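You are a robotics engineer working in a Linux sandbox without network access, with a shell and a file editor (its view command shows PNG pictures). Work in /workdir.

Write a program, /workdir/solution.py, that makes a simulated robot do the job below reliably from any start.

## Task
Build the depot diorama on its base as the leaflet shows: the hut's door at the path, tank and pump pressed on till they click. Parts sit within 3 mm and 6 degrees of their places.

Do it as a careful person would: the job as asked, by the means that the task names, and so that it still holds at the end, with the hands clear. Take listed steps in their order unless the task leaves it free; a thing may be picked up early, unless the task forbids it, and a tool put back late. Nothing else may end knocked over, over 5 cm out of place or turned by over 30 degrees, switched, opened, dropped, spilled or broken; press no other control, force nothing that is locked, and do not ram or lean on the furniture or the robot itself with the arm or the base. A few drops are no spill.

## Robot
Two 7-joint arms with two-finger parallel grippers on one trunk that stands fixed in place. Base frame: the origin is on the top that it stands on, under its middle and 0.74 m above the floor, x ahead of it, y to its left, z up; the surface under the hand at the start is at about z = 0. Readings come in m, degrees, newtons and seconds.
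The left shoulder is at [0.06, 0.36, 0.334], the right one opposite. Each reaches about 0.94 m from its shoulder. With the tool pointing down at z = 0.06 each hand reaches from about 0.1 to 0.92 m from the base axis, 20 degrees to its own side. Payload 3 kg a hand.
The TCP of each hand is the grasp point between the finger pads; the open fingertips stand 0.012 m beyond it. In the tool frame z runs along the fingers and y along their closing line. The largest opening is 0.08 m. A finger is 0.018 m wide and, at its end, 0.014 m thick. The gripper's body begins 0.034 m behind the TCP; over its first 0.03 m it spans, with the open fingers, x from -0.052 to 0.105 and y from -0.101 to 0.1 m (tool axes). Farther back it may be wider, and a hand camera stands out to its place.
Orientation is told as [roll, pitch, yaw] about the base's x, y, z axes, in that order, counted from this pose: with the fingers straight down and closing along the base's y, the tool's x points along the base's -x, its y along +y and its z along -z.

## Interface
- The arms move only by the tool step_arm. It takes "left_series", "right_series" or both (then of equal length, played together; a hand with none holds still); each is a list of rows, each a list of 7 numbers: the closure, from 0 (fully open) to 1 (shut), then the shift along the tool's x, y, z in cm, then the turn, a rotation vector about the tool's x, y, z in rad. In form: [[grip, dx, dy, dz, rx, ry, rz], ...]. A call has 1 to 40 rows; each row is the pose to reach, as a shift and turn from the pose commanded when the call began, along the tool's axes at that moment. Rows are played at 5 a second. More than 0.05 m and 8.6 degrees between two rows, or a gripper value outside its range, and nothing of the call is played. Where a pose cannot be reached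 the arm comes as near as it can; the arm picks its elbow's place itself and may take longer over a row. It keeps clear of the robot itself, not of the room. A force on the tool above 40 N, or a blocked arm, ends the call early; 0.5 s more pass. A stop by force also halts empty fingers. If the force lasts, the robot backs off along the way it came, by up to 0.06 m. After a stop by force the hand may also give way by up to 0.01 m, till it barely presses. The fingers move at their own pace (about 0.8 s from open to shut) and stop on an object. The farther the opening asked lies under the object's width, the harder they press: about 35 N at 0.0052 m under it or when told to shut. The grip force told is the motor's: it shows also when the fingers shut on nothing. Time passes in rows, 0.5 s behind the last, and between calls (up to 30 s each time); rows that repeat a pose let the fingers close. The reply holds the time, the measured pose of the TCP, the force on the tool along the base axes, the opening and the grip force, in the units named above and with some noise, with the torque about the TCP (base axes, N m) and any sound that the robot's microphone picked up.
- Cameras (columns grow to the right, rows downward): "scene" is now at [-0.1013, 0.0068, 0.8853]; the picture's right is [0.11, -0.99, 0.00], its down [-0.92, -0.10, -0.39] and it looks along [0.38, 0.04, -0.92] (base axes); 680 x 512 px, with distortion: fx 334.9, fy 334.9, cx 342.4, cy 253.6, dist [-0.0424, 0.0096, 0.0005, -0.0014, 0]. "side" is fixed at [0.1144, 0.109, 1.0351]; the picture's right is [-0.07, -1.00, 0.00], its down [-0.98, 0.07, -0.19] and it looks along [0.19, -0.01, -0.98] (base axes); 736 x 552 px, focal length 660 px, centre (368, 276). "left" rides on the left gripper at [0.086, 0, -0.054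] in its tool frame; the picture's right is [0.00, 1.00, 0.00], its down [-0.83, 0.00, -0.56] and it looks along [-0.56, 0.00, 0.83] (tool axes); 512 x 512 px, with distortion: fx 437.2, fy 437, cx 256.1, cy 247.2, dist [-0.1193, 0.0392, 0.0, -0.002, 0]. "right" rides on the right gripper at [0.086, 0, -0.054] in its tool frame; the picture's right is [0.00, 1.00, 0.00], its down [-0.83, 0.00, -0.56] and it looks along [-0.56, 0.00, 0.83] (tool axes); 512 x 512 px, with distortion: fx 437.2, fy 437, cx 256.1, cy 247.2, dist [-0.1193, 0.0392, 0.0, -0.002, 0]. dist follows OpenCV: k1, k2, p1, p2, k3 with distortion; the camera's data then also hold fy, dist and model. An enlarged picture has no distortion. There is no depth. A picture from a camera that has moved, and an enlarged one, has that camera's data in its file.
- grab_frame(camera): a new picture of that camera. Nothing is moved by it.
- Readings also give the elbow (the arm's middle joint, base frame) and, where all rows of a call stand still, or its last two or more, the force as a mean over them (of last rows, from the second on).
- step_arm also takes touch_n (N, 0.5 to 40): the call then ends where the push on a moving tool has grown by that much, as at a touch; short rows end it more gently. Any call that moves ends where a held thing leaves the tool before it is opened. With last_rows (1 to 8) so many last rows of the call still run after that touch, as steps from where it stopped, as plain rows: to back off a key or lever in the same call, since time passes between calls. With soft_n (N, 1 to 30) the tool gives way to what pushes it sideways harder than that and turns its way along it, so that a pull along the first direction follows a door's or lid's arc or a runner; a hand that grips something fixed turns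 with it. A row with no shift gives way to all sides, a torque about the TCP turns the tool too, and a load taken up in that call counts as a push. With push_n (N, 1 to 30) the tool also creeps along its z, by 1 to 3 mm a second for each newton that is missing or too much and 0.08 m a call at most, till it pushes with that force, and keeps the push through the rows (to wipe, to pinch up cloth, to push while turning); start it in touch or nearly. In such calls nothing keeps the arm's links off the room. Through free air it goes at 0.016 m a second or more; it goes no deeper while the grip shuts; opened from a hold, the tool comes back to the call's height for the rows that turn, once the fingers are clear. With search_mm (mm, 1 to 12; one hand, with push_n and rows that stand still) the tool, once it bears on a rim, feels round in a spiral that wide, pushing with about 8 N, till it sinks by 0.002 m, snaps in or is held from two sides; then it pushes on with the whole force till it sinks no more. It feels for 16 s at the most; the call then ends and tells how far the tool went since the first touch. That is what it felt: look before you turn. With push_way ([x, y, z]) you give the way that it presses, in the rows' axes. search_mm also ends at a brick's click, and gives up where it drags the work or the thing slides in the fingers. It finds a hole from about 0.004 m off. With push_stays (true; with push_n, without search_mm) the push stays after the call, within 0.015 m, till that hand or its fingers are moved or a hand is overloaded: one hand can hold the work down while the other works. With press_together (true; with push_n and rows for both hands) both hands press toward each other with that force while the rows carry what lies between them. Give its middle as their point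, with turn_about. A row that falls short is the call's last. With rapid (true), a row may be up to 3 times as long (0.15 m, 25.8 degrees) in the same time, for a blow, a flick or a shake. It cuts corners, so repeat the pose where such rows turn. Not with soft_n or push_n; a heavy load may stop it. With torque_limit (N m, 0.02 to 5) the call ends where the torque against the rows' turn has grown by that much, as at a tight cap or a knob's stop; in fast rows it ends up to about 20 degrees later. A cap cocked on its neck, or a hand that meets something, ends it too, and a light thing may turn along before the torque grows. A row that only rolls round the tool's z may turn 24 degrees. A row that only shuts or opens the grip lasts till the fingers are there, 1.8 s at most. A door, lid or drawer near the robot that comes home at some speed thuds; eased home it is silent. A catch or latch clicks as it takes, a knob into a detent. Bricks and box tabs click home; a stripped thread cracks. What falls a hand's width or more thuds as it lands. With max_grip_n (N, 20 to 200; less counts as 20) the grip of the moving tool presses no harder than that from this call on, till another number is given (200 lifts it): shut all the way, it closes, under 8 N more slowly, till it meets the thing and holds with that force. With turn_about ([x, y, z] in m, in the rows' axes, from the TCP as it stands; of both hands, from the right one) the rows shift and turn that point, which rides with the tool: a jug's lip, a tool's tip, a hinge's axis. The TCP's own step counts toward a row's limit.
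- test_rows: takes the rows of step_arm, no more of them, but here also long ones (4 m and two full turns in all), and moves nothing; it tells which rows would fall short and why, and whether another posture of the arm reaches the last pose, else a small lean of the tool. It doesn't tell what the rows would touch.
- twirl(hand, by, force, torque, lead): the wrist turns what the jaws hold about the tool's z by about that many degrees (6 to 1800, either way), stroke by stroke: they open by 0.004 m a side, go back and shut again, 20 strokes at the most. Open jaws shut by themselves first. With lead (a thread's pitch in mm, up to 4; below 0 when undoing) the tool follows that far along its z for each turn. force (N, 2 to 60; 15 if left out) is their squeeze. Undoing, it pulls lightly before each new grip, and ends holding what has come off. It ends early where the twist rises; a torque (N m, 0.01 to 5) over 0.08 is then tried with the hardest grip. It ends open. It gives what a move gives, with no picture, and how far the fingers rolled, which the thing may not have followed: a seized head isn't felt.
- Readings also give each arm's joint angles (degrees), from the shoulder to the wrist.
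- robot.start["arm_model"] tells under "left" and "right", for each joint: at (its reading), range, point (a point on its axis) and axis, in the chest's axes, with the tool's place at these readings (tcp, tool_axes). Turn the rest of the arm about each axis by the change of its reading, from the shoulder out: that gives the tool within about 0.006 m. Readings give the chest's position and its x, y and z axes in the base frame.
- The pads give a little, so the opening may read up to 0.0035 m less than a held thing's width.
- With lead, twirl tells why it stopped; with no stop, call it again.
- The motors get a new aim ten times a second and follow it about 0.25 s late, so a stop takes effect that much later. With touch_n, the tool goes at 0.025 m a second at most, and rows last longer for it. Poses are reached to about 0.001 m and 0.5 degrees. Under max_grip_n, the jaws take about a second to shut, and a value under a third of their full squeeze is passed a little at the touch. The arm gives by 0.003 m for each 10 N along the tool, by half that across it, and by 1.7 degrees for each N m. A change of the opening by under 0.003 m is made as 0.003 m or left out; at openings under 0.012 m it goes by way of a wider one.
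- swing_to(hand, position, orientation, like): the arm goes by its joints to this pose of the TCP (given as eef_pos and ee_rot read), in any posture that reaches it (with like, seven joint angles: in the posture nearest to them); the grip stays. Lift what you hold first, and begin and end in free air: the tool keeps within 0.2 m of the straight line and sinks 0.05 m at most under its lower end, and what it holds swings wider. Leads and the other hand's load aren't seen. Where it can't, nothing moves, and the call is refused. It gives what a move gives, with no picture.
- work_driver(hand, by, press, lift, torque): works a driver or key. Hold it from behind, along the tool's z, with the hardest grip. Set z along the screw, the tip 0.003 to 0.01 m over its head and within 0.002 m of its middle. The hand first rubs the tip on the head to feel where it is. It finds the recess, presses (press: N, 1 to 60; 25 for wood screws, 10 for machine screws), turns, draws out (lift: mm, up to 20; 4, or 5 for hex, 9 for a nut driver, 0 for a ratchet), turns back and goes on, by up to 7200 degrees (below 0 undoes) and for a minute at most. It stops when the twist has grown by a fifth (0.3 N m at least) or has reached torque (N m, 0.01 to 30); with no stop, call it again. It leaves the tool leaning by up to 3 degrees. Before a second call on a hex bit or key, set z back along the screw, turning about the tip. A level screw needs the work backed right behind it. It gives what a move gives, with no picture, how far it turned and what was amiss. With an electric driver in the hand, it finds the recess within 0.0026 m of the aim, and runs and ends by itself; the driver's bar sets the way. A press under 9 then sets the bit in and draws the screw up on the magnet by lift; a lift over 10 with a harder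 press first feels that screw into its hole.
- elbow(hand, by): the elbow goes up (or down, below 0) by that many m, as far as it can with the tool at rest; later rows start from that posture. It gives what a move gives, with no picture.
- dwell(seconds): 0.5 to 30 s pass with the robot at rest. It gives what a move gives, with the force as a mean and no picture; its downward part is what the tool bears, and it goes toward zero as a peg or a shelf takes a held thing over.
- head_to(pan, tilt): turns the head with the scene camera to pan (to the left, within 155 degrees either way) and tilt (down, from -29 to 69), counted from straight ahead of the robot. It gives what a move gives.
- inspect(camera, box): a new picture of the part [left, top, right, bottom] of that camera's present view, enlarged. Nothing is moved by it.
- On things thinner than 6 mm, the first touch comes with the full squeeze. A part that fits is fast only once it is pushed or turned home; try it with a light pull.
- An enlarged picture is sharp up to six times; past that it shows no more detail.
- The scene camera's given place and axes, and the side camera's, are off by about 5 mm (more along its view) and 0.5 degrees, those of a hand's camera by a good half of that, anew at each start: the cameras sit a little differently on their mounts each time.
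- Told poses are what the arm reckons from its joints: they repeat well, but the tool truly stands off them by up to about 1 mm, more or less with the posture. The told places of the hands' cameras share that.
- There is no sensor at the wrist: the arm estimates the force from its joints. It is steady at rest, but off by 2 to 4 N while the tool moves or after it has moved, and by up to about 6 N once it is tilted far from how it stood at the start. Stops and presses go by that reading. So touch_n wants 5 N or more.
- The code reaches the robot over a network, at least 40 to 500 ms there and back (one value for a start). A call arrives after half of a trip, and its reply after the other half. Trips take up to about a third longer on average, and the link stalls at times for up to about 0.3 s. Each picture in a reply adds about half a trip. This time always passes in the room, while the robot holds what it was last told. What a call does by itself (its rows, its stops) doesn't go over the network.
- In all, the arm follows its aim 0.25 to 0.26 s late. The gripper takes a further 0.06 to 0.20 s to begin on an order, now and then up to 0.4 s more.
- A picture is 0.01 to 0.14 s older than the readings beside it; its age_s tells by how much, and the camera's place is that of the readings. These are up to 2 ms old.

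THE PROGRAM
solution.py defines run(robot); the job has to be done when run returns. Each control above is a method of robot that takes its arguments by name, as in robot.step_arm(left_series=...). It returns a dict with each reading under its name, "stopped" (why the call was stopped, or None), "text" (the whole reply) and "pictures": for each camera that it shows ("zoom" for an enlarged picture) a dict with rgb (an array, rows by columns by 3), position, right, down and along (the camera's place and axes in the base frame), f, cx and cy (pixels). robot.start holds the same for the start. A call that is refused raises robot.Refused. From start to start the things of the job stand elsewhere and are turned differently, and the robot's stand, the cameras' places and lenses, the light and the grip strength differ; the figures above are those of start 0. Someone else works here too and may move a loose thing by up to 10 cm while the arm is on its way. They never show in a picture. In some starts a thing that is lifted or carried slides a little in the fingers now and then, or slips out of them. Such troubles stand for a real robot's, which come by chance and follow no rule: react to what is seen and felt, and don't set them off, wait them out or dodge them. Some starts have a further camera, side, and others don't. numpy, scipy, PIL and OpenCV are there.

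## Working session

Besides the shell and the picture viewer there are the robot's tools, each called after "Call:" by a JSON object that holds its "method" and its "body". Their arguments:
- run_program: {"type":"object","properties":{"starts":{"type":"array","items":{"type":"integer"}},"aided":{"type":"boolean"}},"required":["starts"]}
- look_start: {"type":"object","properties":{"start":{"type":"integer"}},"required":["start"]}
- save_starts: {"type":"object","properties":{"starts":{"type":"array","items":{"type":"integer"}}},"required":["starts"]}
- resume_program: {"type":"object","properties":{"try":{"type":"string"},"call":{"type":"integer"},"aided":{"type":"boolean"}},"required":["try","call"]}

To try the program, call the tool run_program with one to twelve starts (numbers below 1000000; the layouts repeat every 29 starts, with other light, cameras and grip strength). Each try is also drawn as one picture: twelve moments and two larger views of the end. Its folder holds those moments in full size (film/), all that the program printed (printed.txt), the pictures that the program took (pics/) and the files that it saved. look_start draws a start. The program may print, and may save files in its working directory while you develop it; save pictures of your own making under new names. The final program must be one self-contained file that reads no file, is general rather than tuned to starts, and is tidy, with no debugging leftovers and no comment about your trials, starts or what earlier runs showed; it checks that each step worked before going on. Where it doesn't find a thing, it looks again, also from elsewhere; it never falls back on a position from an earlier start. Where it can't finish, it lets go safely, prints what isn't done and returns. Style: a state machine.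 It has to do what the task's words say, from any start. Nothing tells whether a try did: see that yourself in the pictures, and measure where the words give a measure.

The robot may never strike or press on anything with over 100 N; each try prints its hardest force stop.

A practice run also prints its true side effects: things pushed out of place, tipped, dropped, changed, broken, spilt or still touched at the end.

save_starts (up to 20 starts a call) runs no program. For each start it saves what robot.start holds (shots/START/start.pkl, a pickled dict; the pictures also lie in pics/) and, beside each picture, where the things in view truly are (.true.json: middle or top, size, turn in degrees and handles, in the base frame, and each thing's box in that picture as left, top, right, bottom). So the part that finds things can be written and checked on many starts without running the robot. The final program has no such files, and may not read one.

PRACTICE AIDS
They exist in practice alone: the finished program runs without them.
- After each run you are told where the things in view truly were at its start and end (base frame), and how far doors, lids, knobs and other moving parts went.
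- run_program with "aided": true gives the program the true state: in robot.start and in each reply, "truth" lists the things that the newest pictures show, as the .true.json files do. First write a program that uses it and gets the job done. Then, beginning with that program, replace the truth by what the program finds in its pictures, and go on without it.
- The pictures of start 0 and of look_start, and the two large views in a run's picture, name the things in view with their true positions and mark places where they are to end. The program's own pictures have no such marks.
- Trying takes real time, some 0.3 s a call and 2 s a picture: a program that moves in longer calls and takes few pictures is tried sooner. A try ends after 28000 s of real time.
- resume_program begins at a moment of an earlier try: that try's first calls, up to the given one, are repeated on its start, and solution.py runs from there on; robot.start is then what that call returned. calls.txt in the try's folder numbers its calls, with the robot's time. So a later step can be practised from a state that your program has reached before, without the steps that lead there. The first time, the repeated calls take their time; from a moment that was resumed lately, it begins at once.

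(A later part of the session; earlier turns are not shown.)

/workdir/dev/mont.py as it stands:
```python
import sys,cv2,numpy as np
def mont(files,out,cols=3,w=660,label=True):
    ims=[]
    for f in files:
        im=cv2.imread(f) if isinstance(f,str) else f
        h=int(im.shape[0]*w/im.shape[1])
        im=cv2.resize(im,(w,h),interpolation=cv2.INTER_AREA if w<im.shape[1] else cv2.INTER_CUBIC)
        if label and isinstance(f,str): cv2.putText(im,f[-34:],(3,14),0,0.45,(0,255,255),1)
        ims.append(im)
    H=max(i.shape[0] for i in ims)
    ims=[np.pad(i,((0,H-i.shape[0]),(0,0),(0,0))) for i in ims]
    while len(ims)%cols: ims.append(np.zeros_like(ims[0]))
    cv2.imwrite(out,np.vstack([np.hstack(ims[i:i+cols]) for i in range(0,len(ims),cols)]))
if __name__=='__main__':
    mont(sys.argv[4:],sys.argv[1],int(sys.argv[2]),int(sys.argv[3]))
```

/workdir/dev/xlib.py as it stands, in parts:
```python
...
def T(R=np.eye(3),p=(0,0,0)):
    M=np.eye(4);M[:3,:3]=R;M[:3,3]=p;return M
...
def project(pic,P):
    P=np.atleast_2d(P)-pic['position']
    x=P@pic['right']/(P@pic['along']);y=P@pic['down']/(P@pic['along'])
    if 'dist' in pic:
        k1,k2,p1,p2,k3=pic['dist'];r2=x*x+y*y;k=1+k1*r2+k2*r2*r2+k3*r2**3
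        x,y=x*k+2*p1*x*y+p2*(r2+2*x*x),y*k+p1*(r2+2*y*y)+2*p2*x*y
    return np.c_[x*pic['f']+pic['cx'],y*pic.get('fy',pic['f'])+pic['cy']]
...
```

View /tmp/m1.png

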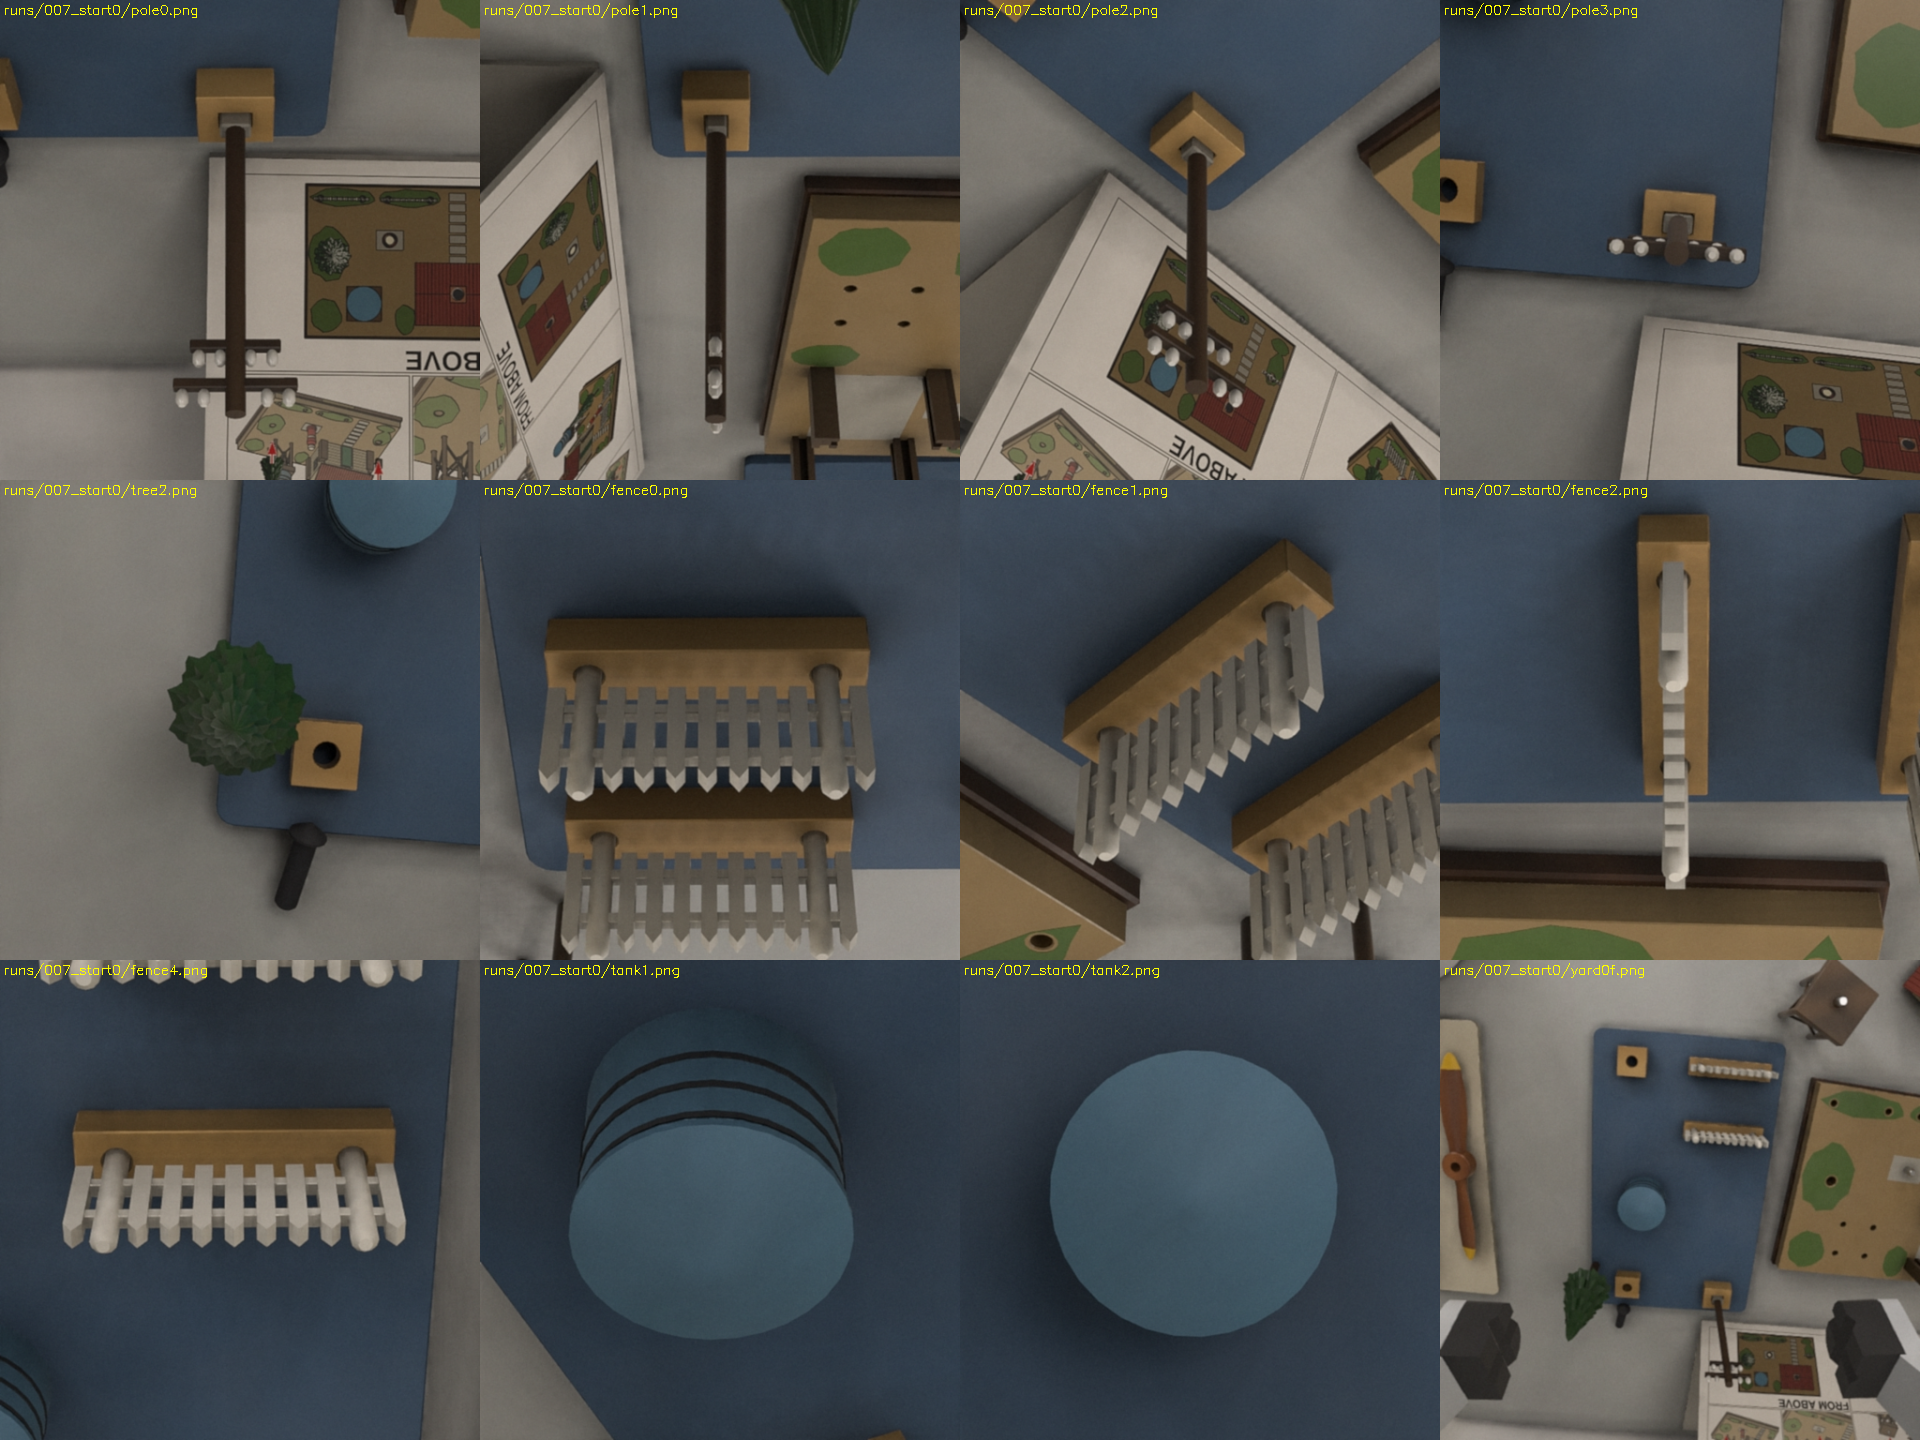

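View /tmp/m2.png

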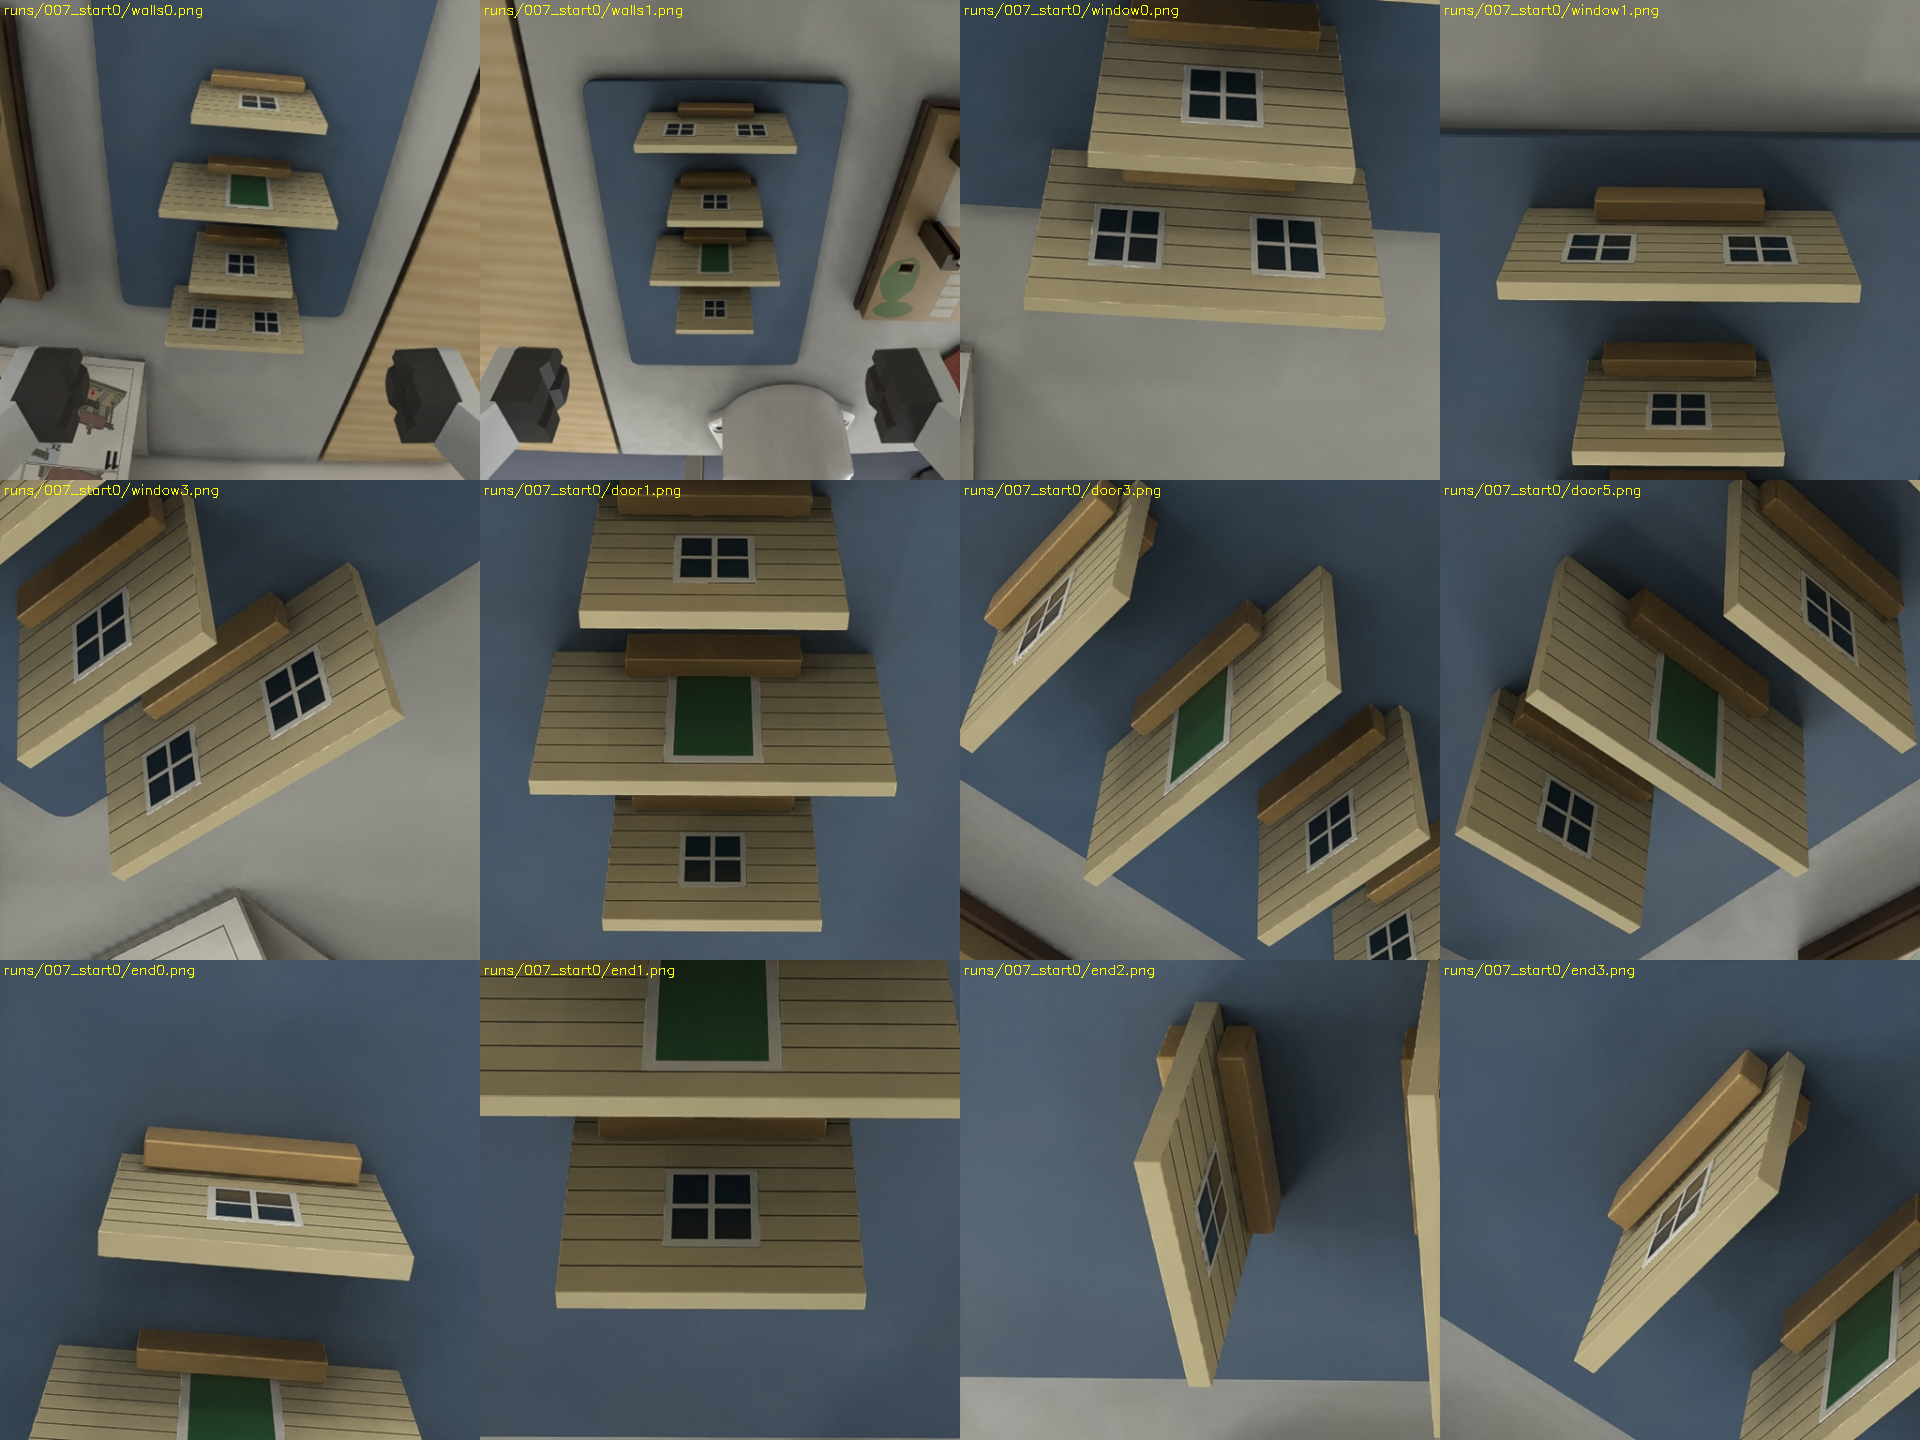

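```bash
cd /workdir
cat > dev/ba.py <<'E'
import sys; sys.path.insert(0,'dev')
from xlib import *
import glob
from scipy.optimize import least_squares
def Rz(a): return Rot.from_euler('z',a,degrees=True).as_matrix()
B=T(Rz(-98),[0.341,0.143,0.0])
files=sorted(glob.glob('runs/005_start0/base?_?.pkl')+glob.glob('runs/007_start0/rbase?_?.pkl'))
def Cof(p): return T(Rot.from_matrix(np.array([p['right'],p['down'],p['along']]).T).as_matrix(),p['position'])
def back(p,uv,z,C=None):
    C=Cof(p) if C is None else C
    d=np.c_[(uv[:,0]-p['cx'])/p['f'],(uv[:,1]-p['cy'])/p['f'],np.ones(len(uv))]@C[:3,:3].T
    return C[:3,3]+d*((z-C[2,3])/d[:,2])[:,None]
if __name__=='__main__':
  obs=[]
  for f in files:
    cam,p,r=pickle.load(open(f,'rb'))
    g=cv2.GaussianBlur(p['rgb'][...,0].astype(np.float32),(0,0),0.7)
    bg=cv2.medianBlur(p['rgb'][...,0],5); bg=cv2.morphologyEx(bg,cv2.MORPH_CLOSE,cv2.getStructuringElement(cv2.MORPH_ELLIPSE,(45,45))).astype(np.float32)
    m=(g<0.66*bg).astype(np.uint8)
    for c in cv2.findContours(m,cv2.RETR_EXTERNAL,cv2.CHAIN_APPROX_NONE)[0]:
        if len(c)<30 or len(c)>160: continue
        W=back(p,c[:,0].astype(float),0.022); L=(W-B[:3,3])@B[:3,:3]
        (cx,cy),(a,b),_=cv2.fitEllipse((L[:,:2]*1000).astype(np.float32))
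        if abs(a/b-1)<0.2 and 5<a<13 and abs(cx)<135 and abs(cy)<100:
            e=cv2.fitEllipse(c); obs.append((f,cam,e[0],cx,cy,(a+b)/2))
  A=np.array([o[3:] for o in obs]); cl=[];lab=[]
  for a in A:
    for i,c in enumerate(cl):
        if np.hypot(*(a[:2]-c[:2]))<9: lab.append(i);break
    else: cl.append(a);lab.append(len(cl)-1)
  lab=np.array(lab)
  keep=[i for i in range(len(cl)) if (lab==i).sum()>6]
  obs=[(o,keep.index(l)) for o,l in zip(obs,lab) if l in keep]
  views=sorted({o[0][:-6] for o,l in obs}); pics={f:pickle.load(open(f,'rb'))[1] for f in files}
  P0=np.array([B[:3,:3]@np.r_[A[lab==i,:2].mean(0)/1000,0.022]+B[:3,3] for i in keep])
  def D(v): return T(Rot.from_rotvec(v[3:]).as_matrix(),v[:3])
  def unpack(x): return x[:12].reshape(2,6),x[12:12+6*len(views)].reshape(-1,6),x[12+6*len(views):].reshape(-1,3)
  def res(x):
    he,vo,P=unpack(x);out=[]
    for o,l in obs:
        p=pics[o[0]];C=Cof(p)@D(vo[views.index(o[0][:-6])])@D(he[int(o[1]=='right')]);q=C[:3,:3].T@(P[l]-C[:3,3])
        out+=[(q[0]/q[2]*p['f']+p['cx']-o[2][0])/.5,(q[1]/q[2]*p['f']+p['cy']-o[2][1])/.5]
    return np.r_[out,(vo/[4e-4,4e-4,4e-4,1e-3,1e-3,1e-3]).ravel(),(he/[3e-3,3e-3,3e-3,6e-3,6e-3,6e-3]).ravel()]
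  s=least_squares(res,np.r_[np.zeros(12+6*len(views)),P0.ravel()],loss='soft_l1',x_scale=1e-3)
  he,vo,P=unpack(s.x);np.set_printoptions(precision=2,suppress=True)
  print(he*1000,'\nview sd',vo.std(0)*1000,'px',np.median(abs(s.fun[:2*len(obs)]))*.5)
  for i,k in enumerate(keep): print((P[i]-B[:3,3])@B[:3,:3]*1000,A[lab==k,2].mean().round(2),(lab==k).sum())
  pickle.dump((he,dict(zip(views,vo))),open('dev/ba.pkl','wb'))
E
python3 dev/ba.py
```

```text
[[-0.88 -1.34 -2.79 -0.46  3.78 -7.54]
 [ 2.49  2.61  1.94 -0.72 -0.94  1.92]] 
view sd [0.43 0.36 0.22 0.8  0.69 0.65] px 0.06929149468346907
[43.02 73.16 23.64] 6.27 15
[77.02 73.55 23.5 ] 6.3 14
[43.41 39.21 23.58] 6.3 23
[77.37 39.54 23.52] 6.33 24
[102.87  -5.15  23.35] 9.96 28
[-26.28 -82.51  23.79] 6.65 23
[ 29.75 -81.9   23.64] 6.38 20
[ 63.68 -81.52  23.51] 6.34 16
[119.66 -80.92  23.45] 6.33 14
```

```bash
cd /workdir; cat > dev/mosaic.py <<'E'
import sys; sys.path.insert(0,'dev')
from ba import *
he,vo=pickle.load(open('dev/ba.pkl','rb'))
def D(v): return T(Rot.from_rotvec(v[3:]).as_matrix(),v[:3])
def load(f):
    cam,p,r=pickle.load(open(f,'rb'));p=dict(p)
    C=Cof(p)
    if f[:-6] in vo: C=C@D(vo[f[:-6]])
    if cam!='scene': C=C@D(he[int(cam=='right')])
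    p.update(position=C[:3,3],right=C[:3,0],down=C[:3,1],along=C[:3,2]);return p
B2=B@T(Rz(0.62),[0.0008,0.0003,0])
def rect(p,M,z,x0,x1,y0,y1,s):
    X,Y=np.meshgrid(np.arange(x0,x1,s)+s/2,np.arange(y1,y0,-s)-s/2)
    P=np.c_[X.ravel()/1000,Y.ravel()/1000,np.full(X.size,z/1000)]@M[:3,:3].T+M[:3,3]
    uv=project(p,P).astype(np.float32).reshape(*X.shape,2)
    im=cv2.remap(p['rgb'],uv[...,0],uv[...,1],cv2.INTER_CUBIC).astype(np.float32)
    im[(uv.min(2)<2)|(uv.max(2)>509)]=np.nan
    return im
def grid(im,x0,x1,y0,y1,s,st=10):
    im=np.ascontiguousarray(np.clip(np.nan_to_num(im)[...,::-1]*1.5,0,255).astype(np.uint8));o=im.copy()
    for x in range(int(np.ceil(x0/st))*st,int(x1),st):
        u=int(round((x-x0)/s-.5));cv2.line(o,(u,0),(u,im.shape[0]),(255,255,0),1);cv2.putText(im,str(x),(u+1,10),0,.35,(0,255,255),1)
    for y in range(int(np.ceil(y0/st))*st,int(y1),st):
        v=int(round((y1-y)/s-.5));cv2.line(o,(0,v),(im.shape[1],v),(255,255,0),1);cv2.putText(im,str(y),(0,v-1),0,.35,(0,255,255),1)
    return cv2.addWeighted(im,.78,o,.22,0)
if __name__=='__main__':
    a=(-150,150,-110,110,0.2)
    S=np.array([rect(load(f),B2,23.55,*a).astype(np.float16) for f in files])
    M=np.stack([np.nanmedian(S[:,i].astype(np.float32),0) for i in range(S.shape[1])]);np.save('dev/mosaic.npy',M)
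    cv2.imwrite('/tmp/m1.png',grid(M,*a))
E
python3 dev/mosaic.py 2>&1 | grep -v -i "warn\|nanmedian"
```

```text
(no output)
```

View /tmp/m1.png

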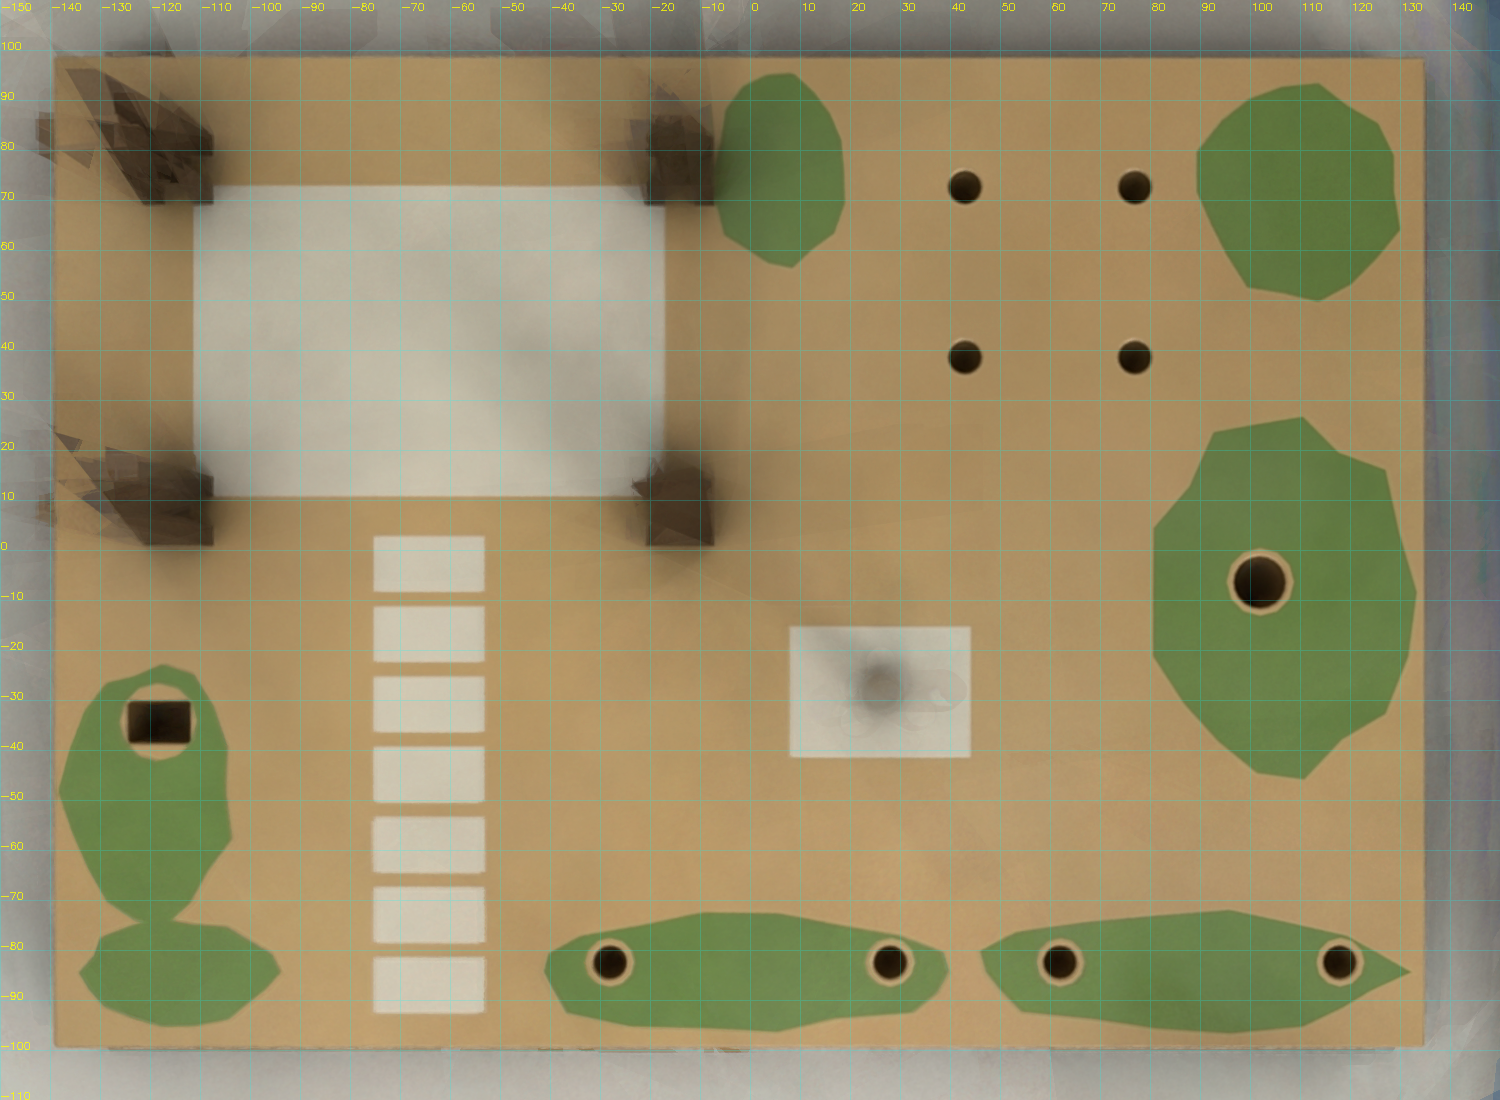

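```bash
cd /workdir
cat > dev/meas.py <<'E'
import sys; sys.path.insert(0,'dev')
from mosaic import *
from mont import mont
B3=B2@T(p=[-0.0022,-0.0004,-0.00045])
def vplane(c,az):
    """vertical plane through c facing azimuth az: x across, y up"""
    R=Rz(az); return T(np.array([-R[:,1],[0,0,1],-R[:,0]]).T,c)
def cell(f,M,z,a,st=5,gain=1):
    return grid(rect(load(f if f.startswith('runs') else 'runs/007_start0/'+f+'.pkl'),M,z,*a)*gain,*a,st=st)
if __name__=='__main__':
    ims=[]
    for f,c in [('runs/005_start0/base5_0.pkl',(-12,8)),('runs/005_start0/base7_0.pkl',(-12,8)),('runs/005_start0/base7_0.pkl',(-12,76)),('runs/005_start0/base5_0.pkl',(-112,76)),('runs/007_start0/rbase4_0.pkl',(-112,8)),('runs/005_start0/base7_0.pkl',(-112,8))]:
        ims.append(cell(f,B3,68,(c[0]-14,c[0]+14,c[1]-14,c[1]+14,0.06),2,1.8))
    mont(ims,'/tmp/m1.png',3,467)
    ims=[cell('pole0',vplane([0.458,-0.071,0],-5),0,(-30,30,0,155,0.17),gain=1.3),
      cell('trestle0',vplane([0.16,0.008,0],146),17,(-30,30,-10,100,0.17),gain=1.3),
      cell('trestle0',vplane([0.16,0.008,0],146),0,(-30,30,-10,100,0.17),gain=1.3),
      cell('fence0',vplane([0.274,-0.069,0],175),2,(-42,42,0,70,0.12),gain=1.3)]
    H=max(i.shape[0] for i in ims)
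    cv2.imwrite('/tmp/m2.png',np.hstack([np.pad(i,((0,H-i.shape[0]),(0,4),(0,0))) for i in ims]))
E
python3 dev/meas.py
```

```text
(no output)
```

View /tmp/m1.png

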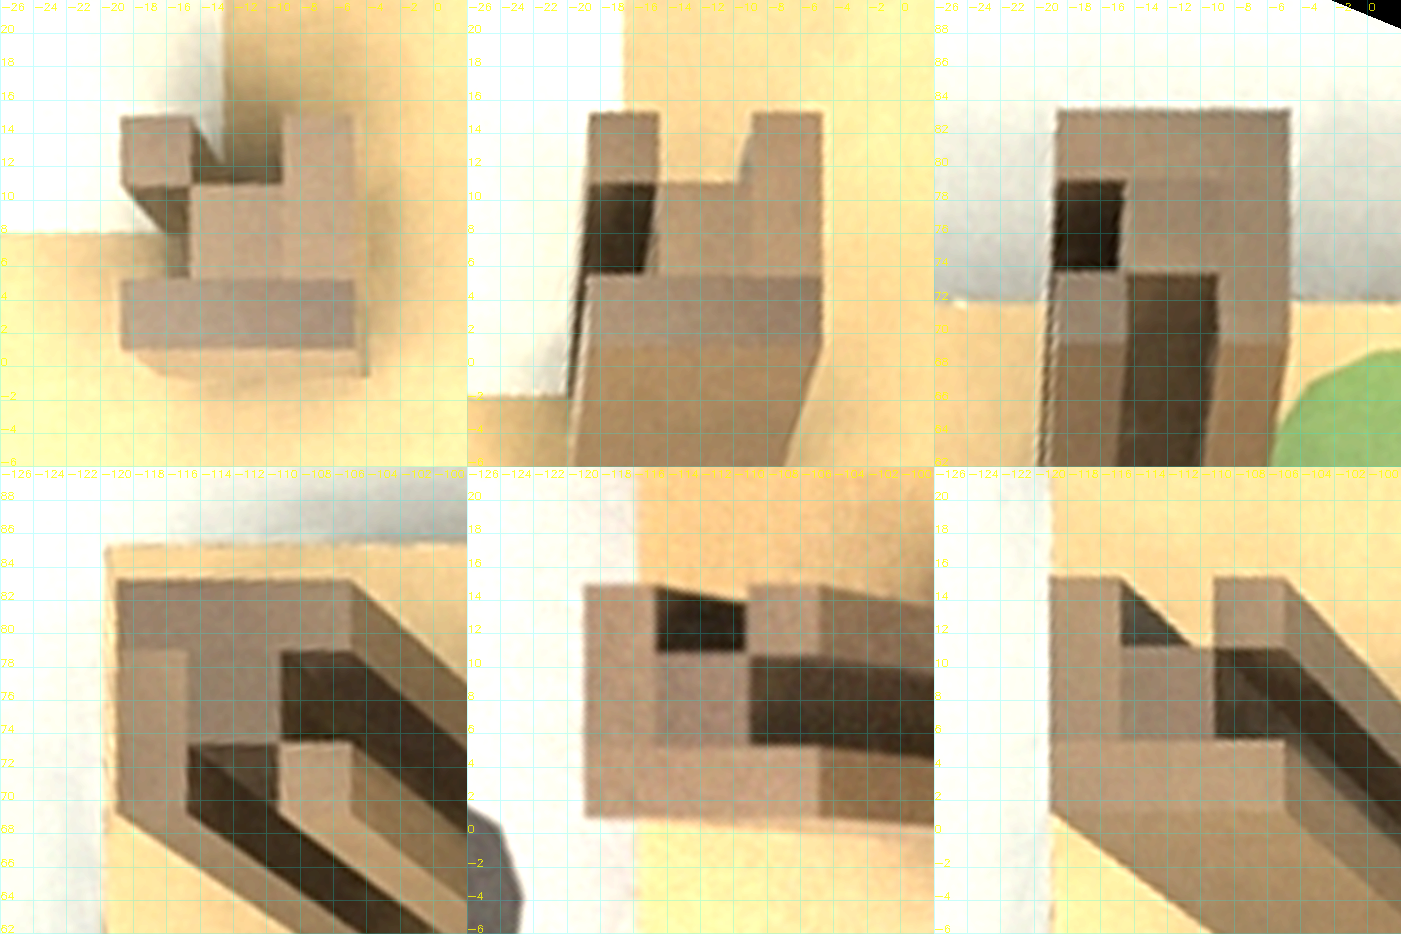

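View /tmp/m2.png

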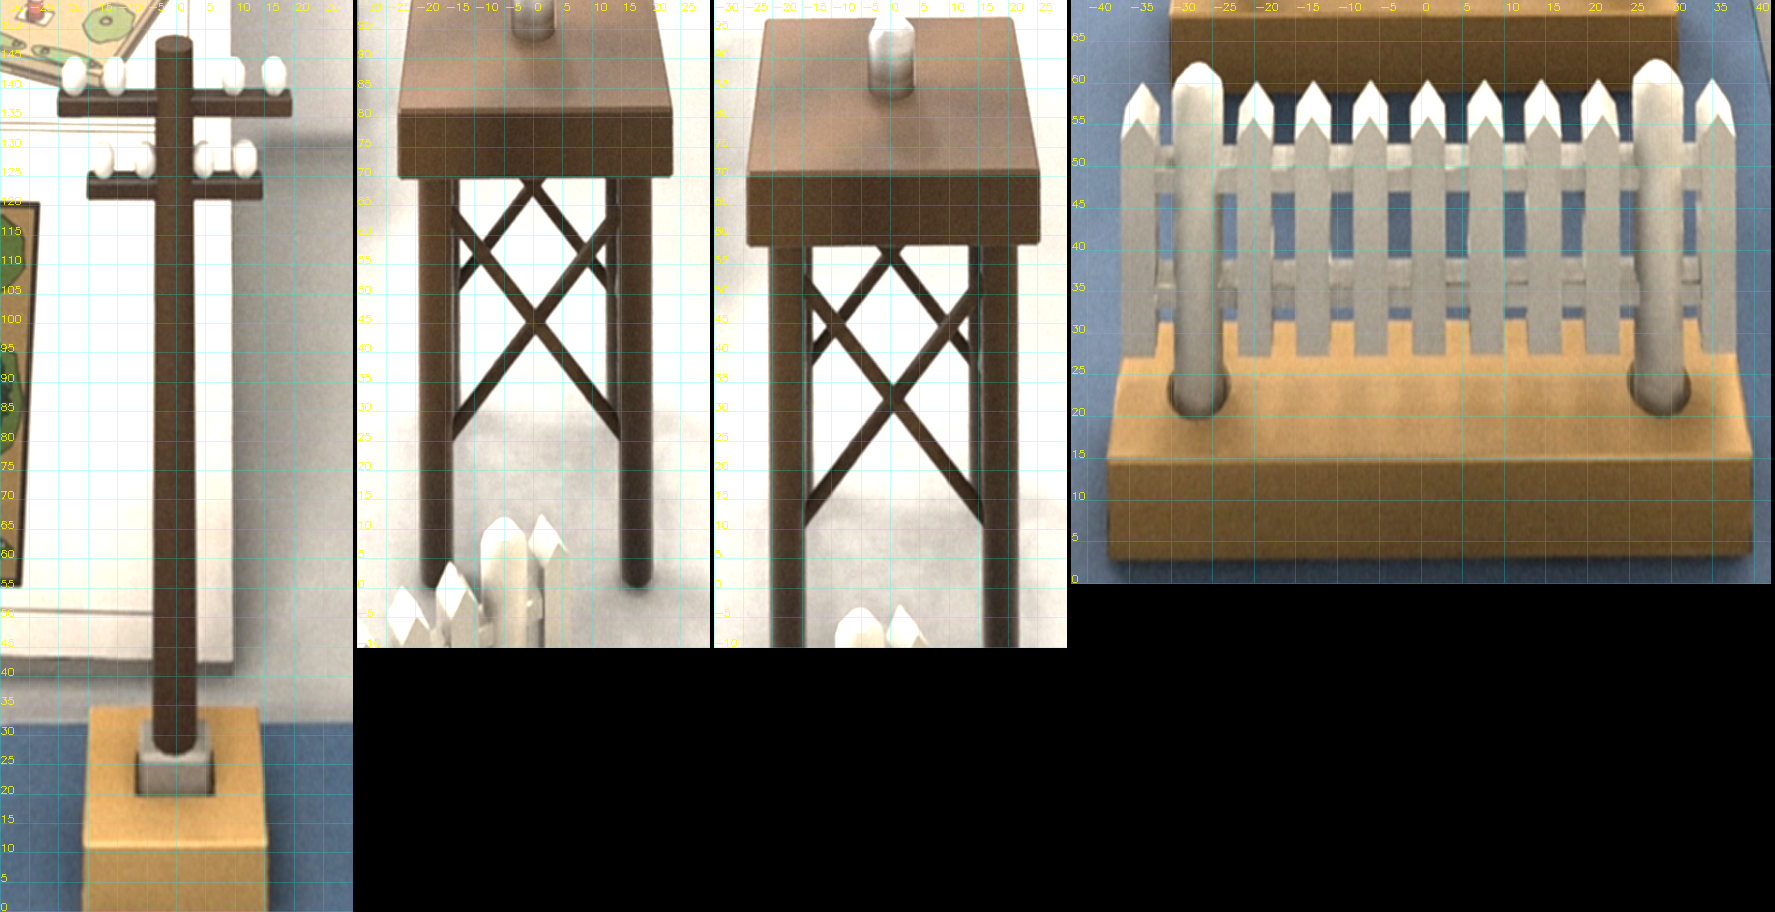

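```bash
cd /workdir
cat > dev/meas2.py <<'E'
import sys; sys.path.insert(0,'dev')
from meas import *
def row(ims):
    H=max(i.shape[0] for i in ims);return np.hstack([np.pad(i,((0,H-i.shape[0]),(0,4),(0,0))) for i in ims])
def stack(rows):
    W=max(i.shape[1] for i in rows);return np.vstack([np.pad(i,((0,4),(0,W-i.shape[1]),(0,0))) for i in rows])
if __name__=='__main__':
  r1=row([cell('pump2',T(Rz(-76),[0.045,-0.116,0]),9.3,(-30,30,-14,14,0.1),gain=1.2),
   cell('pipe1',T(Rz(160),[0.491,-0.18,0]),11,(-25,25,-14,14,0.1),gain=1.5),
   cell('roof1',vplane([0.118,0.164,0],141),55,(-42,42,-8,30,0.13),gain=1.3)])
  r2=row([cell('tank1',vplane([0.342,-0.148,0],-30),0,(-28,28,-10,70,0.16),gain=1.6),
   cell('roof1',T(Rz(141),[0.118,0.164,0]),48,(-16,16,-16,16,0.08),gain=1.2),
   cell('hand0z',vplane([0.35,0.25,0.36],90),47,(-60,40,-15,85,0.2),10),
   cell('hand1z',vplane([0.35,0.25,0.36],90),9,(30,66,-15,45,0.12))])
  cv2.imwrite('/tmp/m1.png',stack([r1,r2]))
  cv2.imwrite('/tmp/m2.png',stack([row([cell('yard0f',T(Rz(-95),[0.332,-0.112,0]),23,(-100,100,-160,160,0.5),20),cell('yard0f',T(Rz(-95),[0.332,-0.112,0]),8,(-100,100,-160,160,0.5),20),
   cell('walls1',T(Rz(-94),[0.332,0.425,0]),8,(-100,100,-160,160,0.5),20),cell('hand1',vplane([0.35,0.25,0.36],90),0,(-130,130,-20,300,0.5),20)]),
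   row([cell('door1',vplane([0.353,0.423,0],176),2.5,(-50,50,0,70,0.2)),cell('window1',vplane([0.457,0.416,0],176),2.5,(-50,50,0,70,0.2)),cell('hand0',vplane([0.35,0.25,0.36],90),0,(-130,130,0,175,0.5),20)])]))
E
python3 dev/meas2.py
```

```text
(no output)
```

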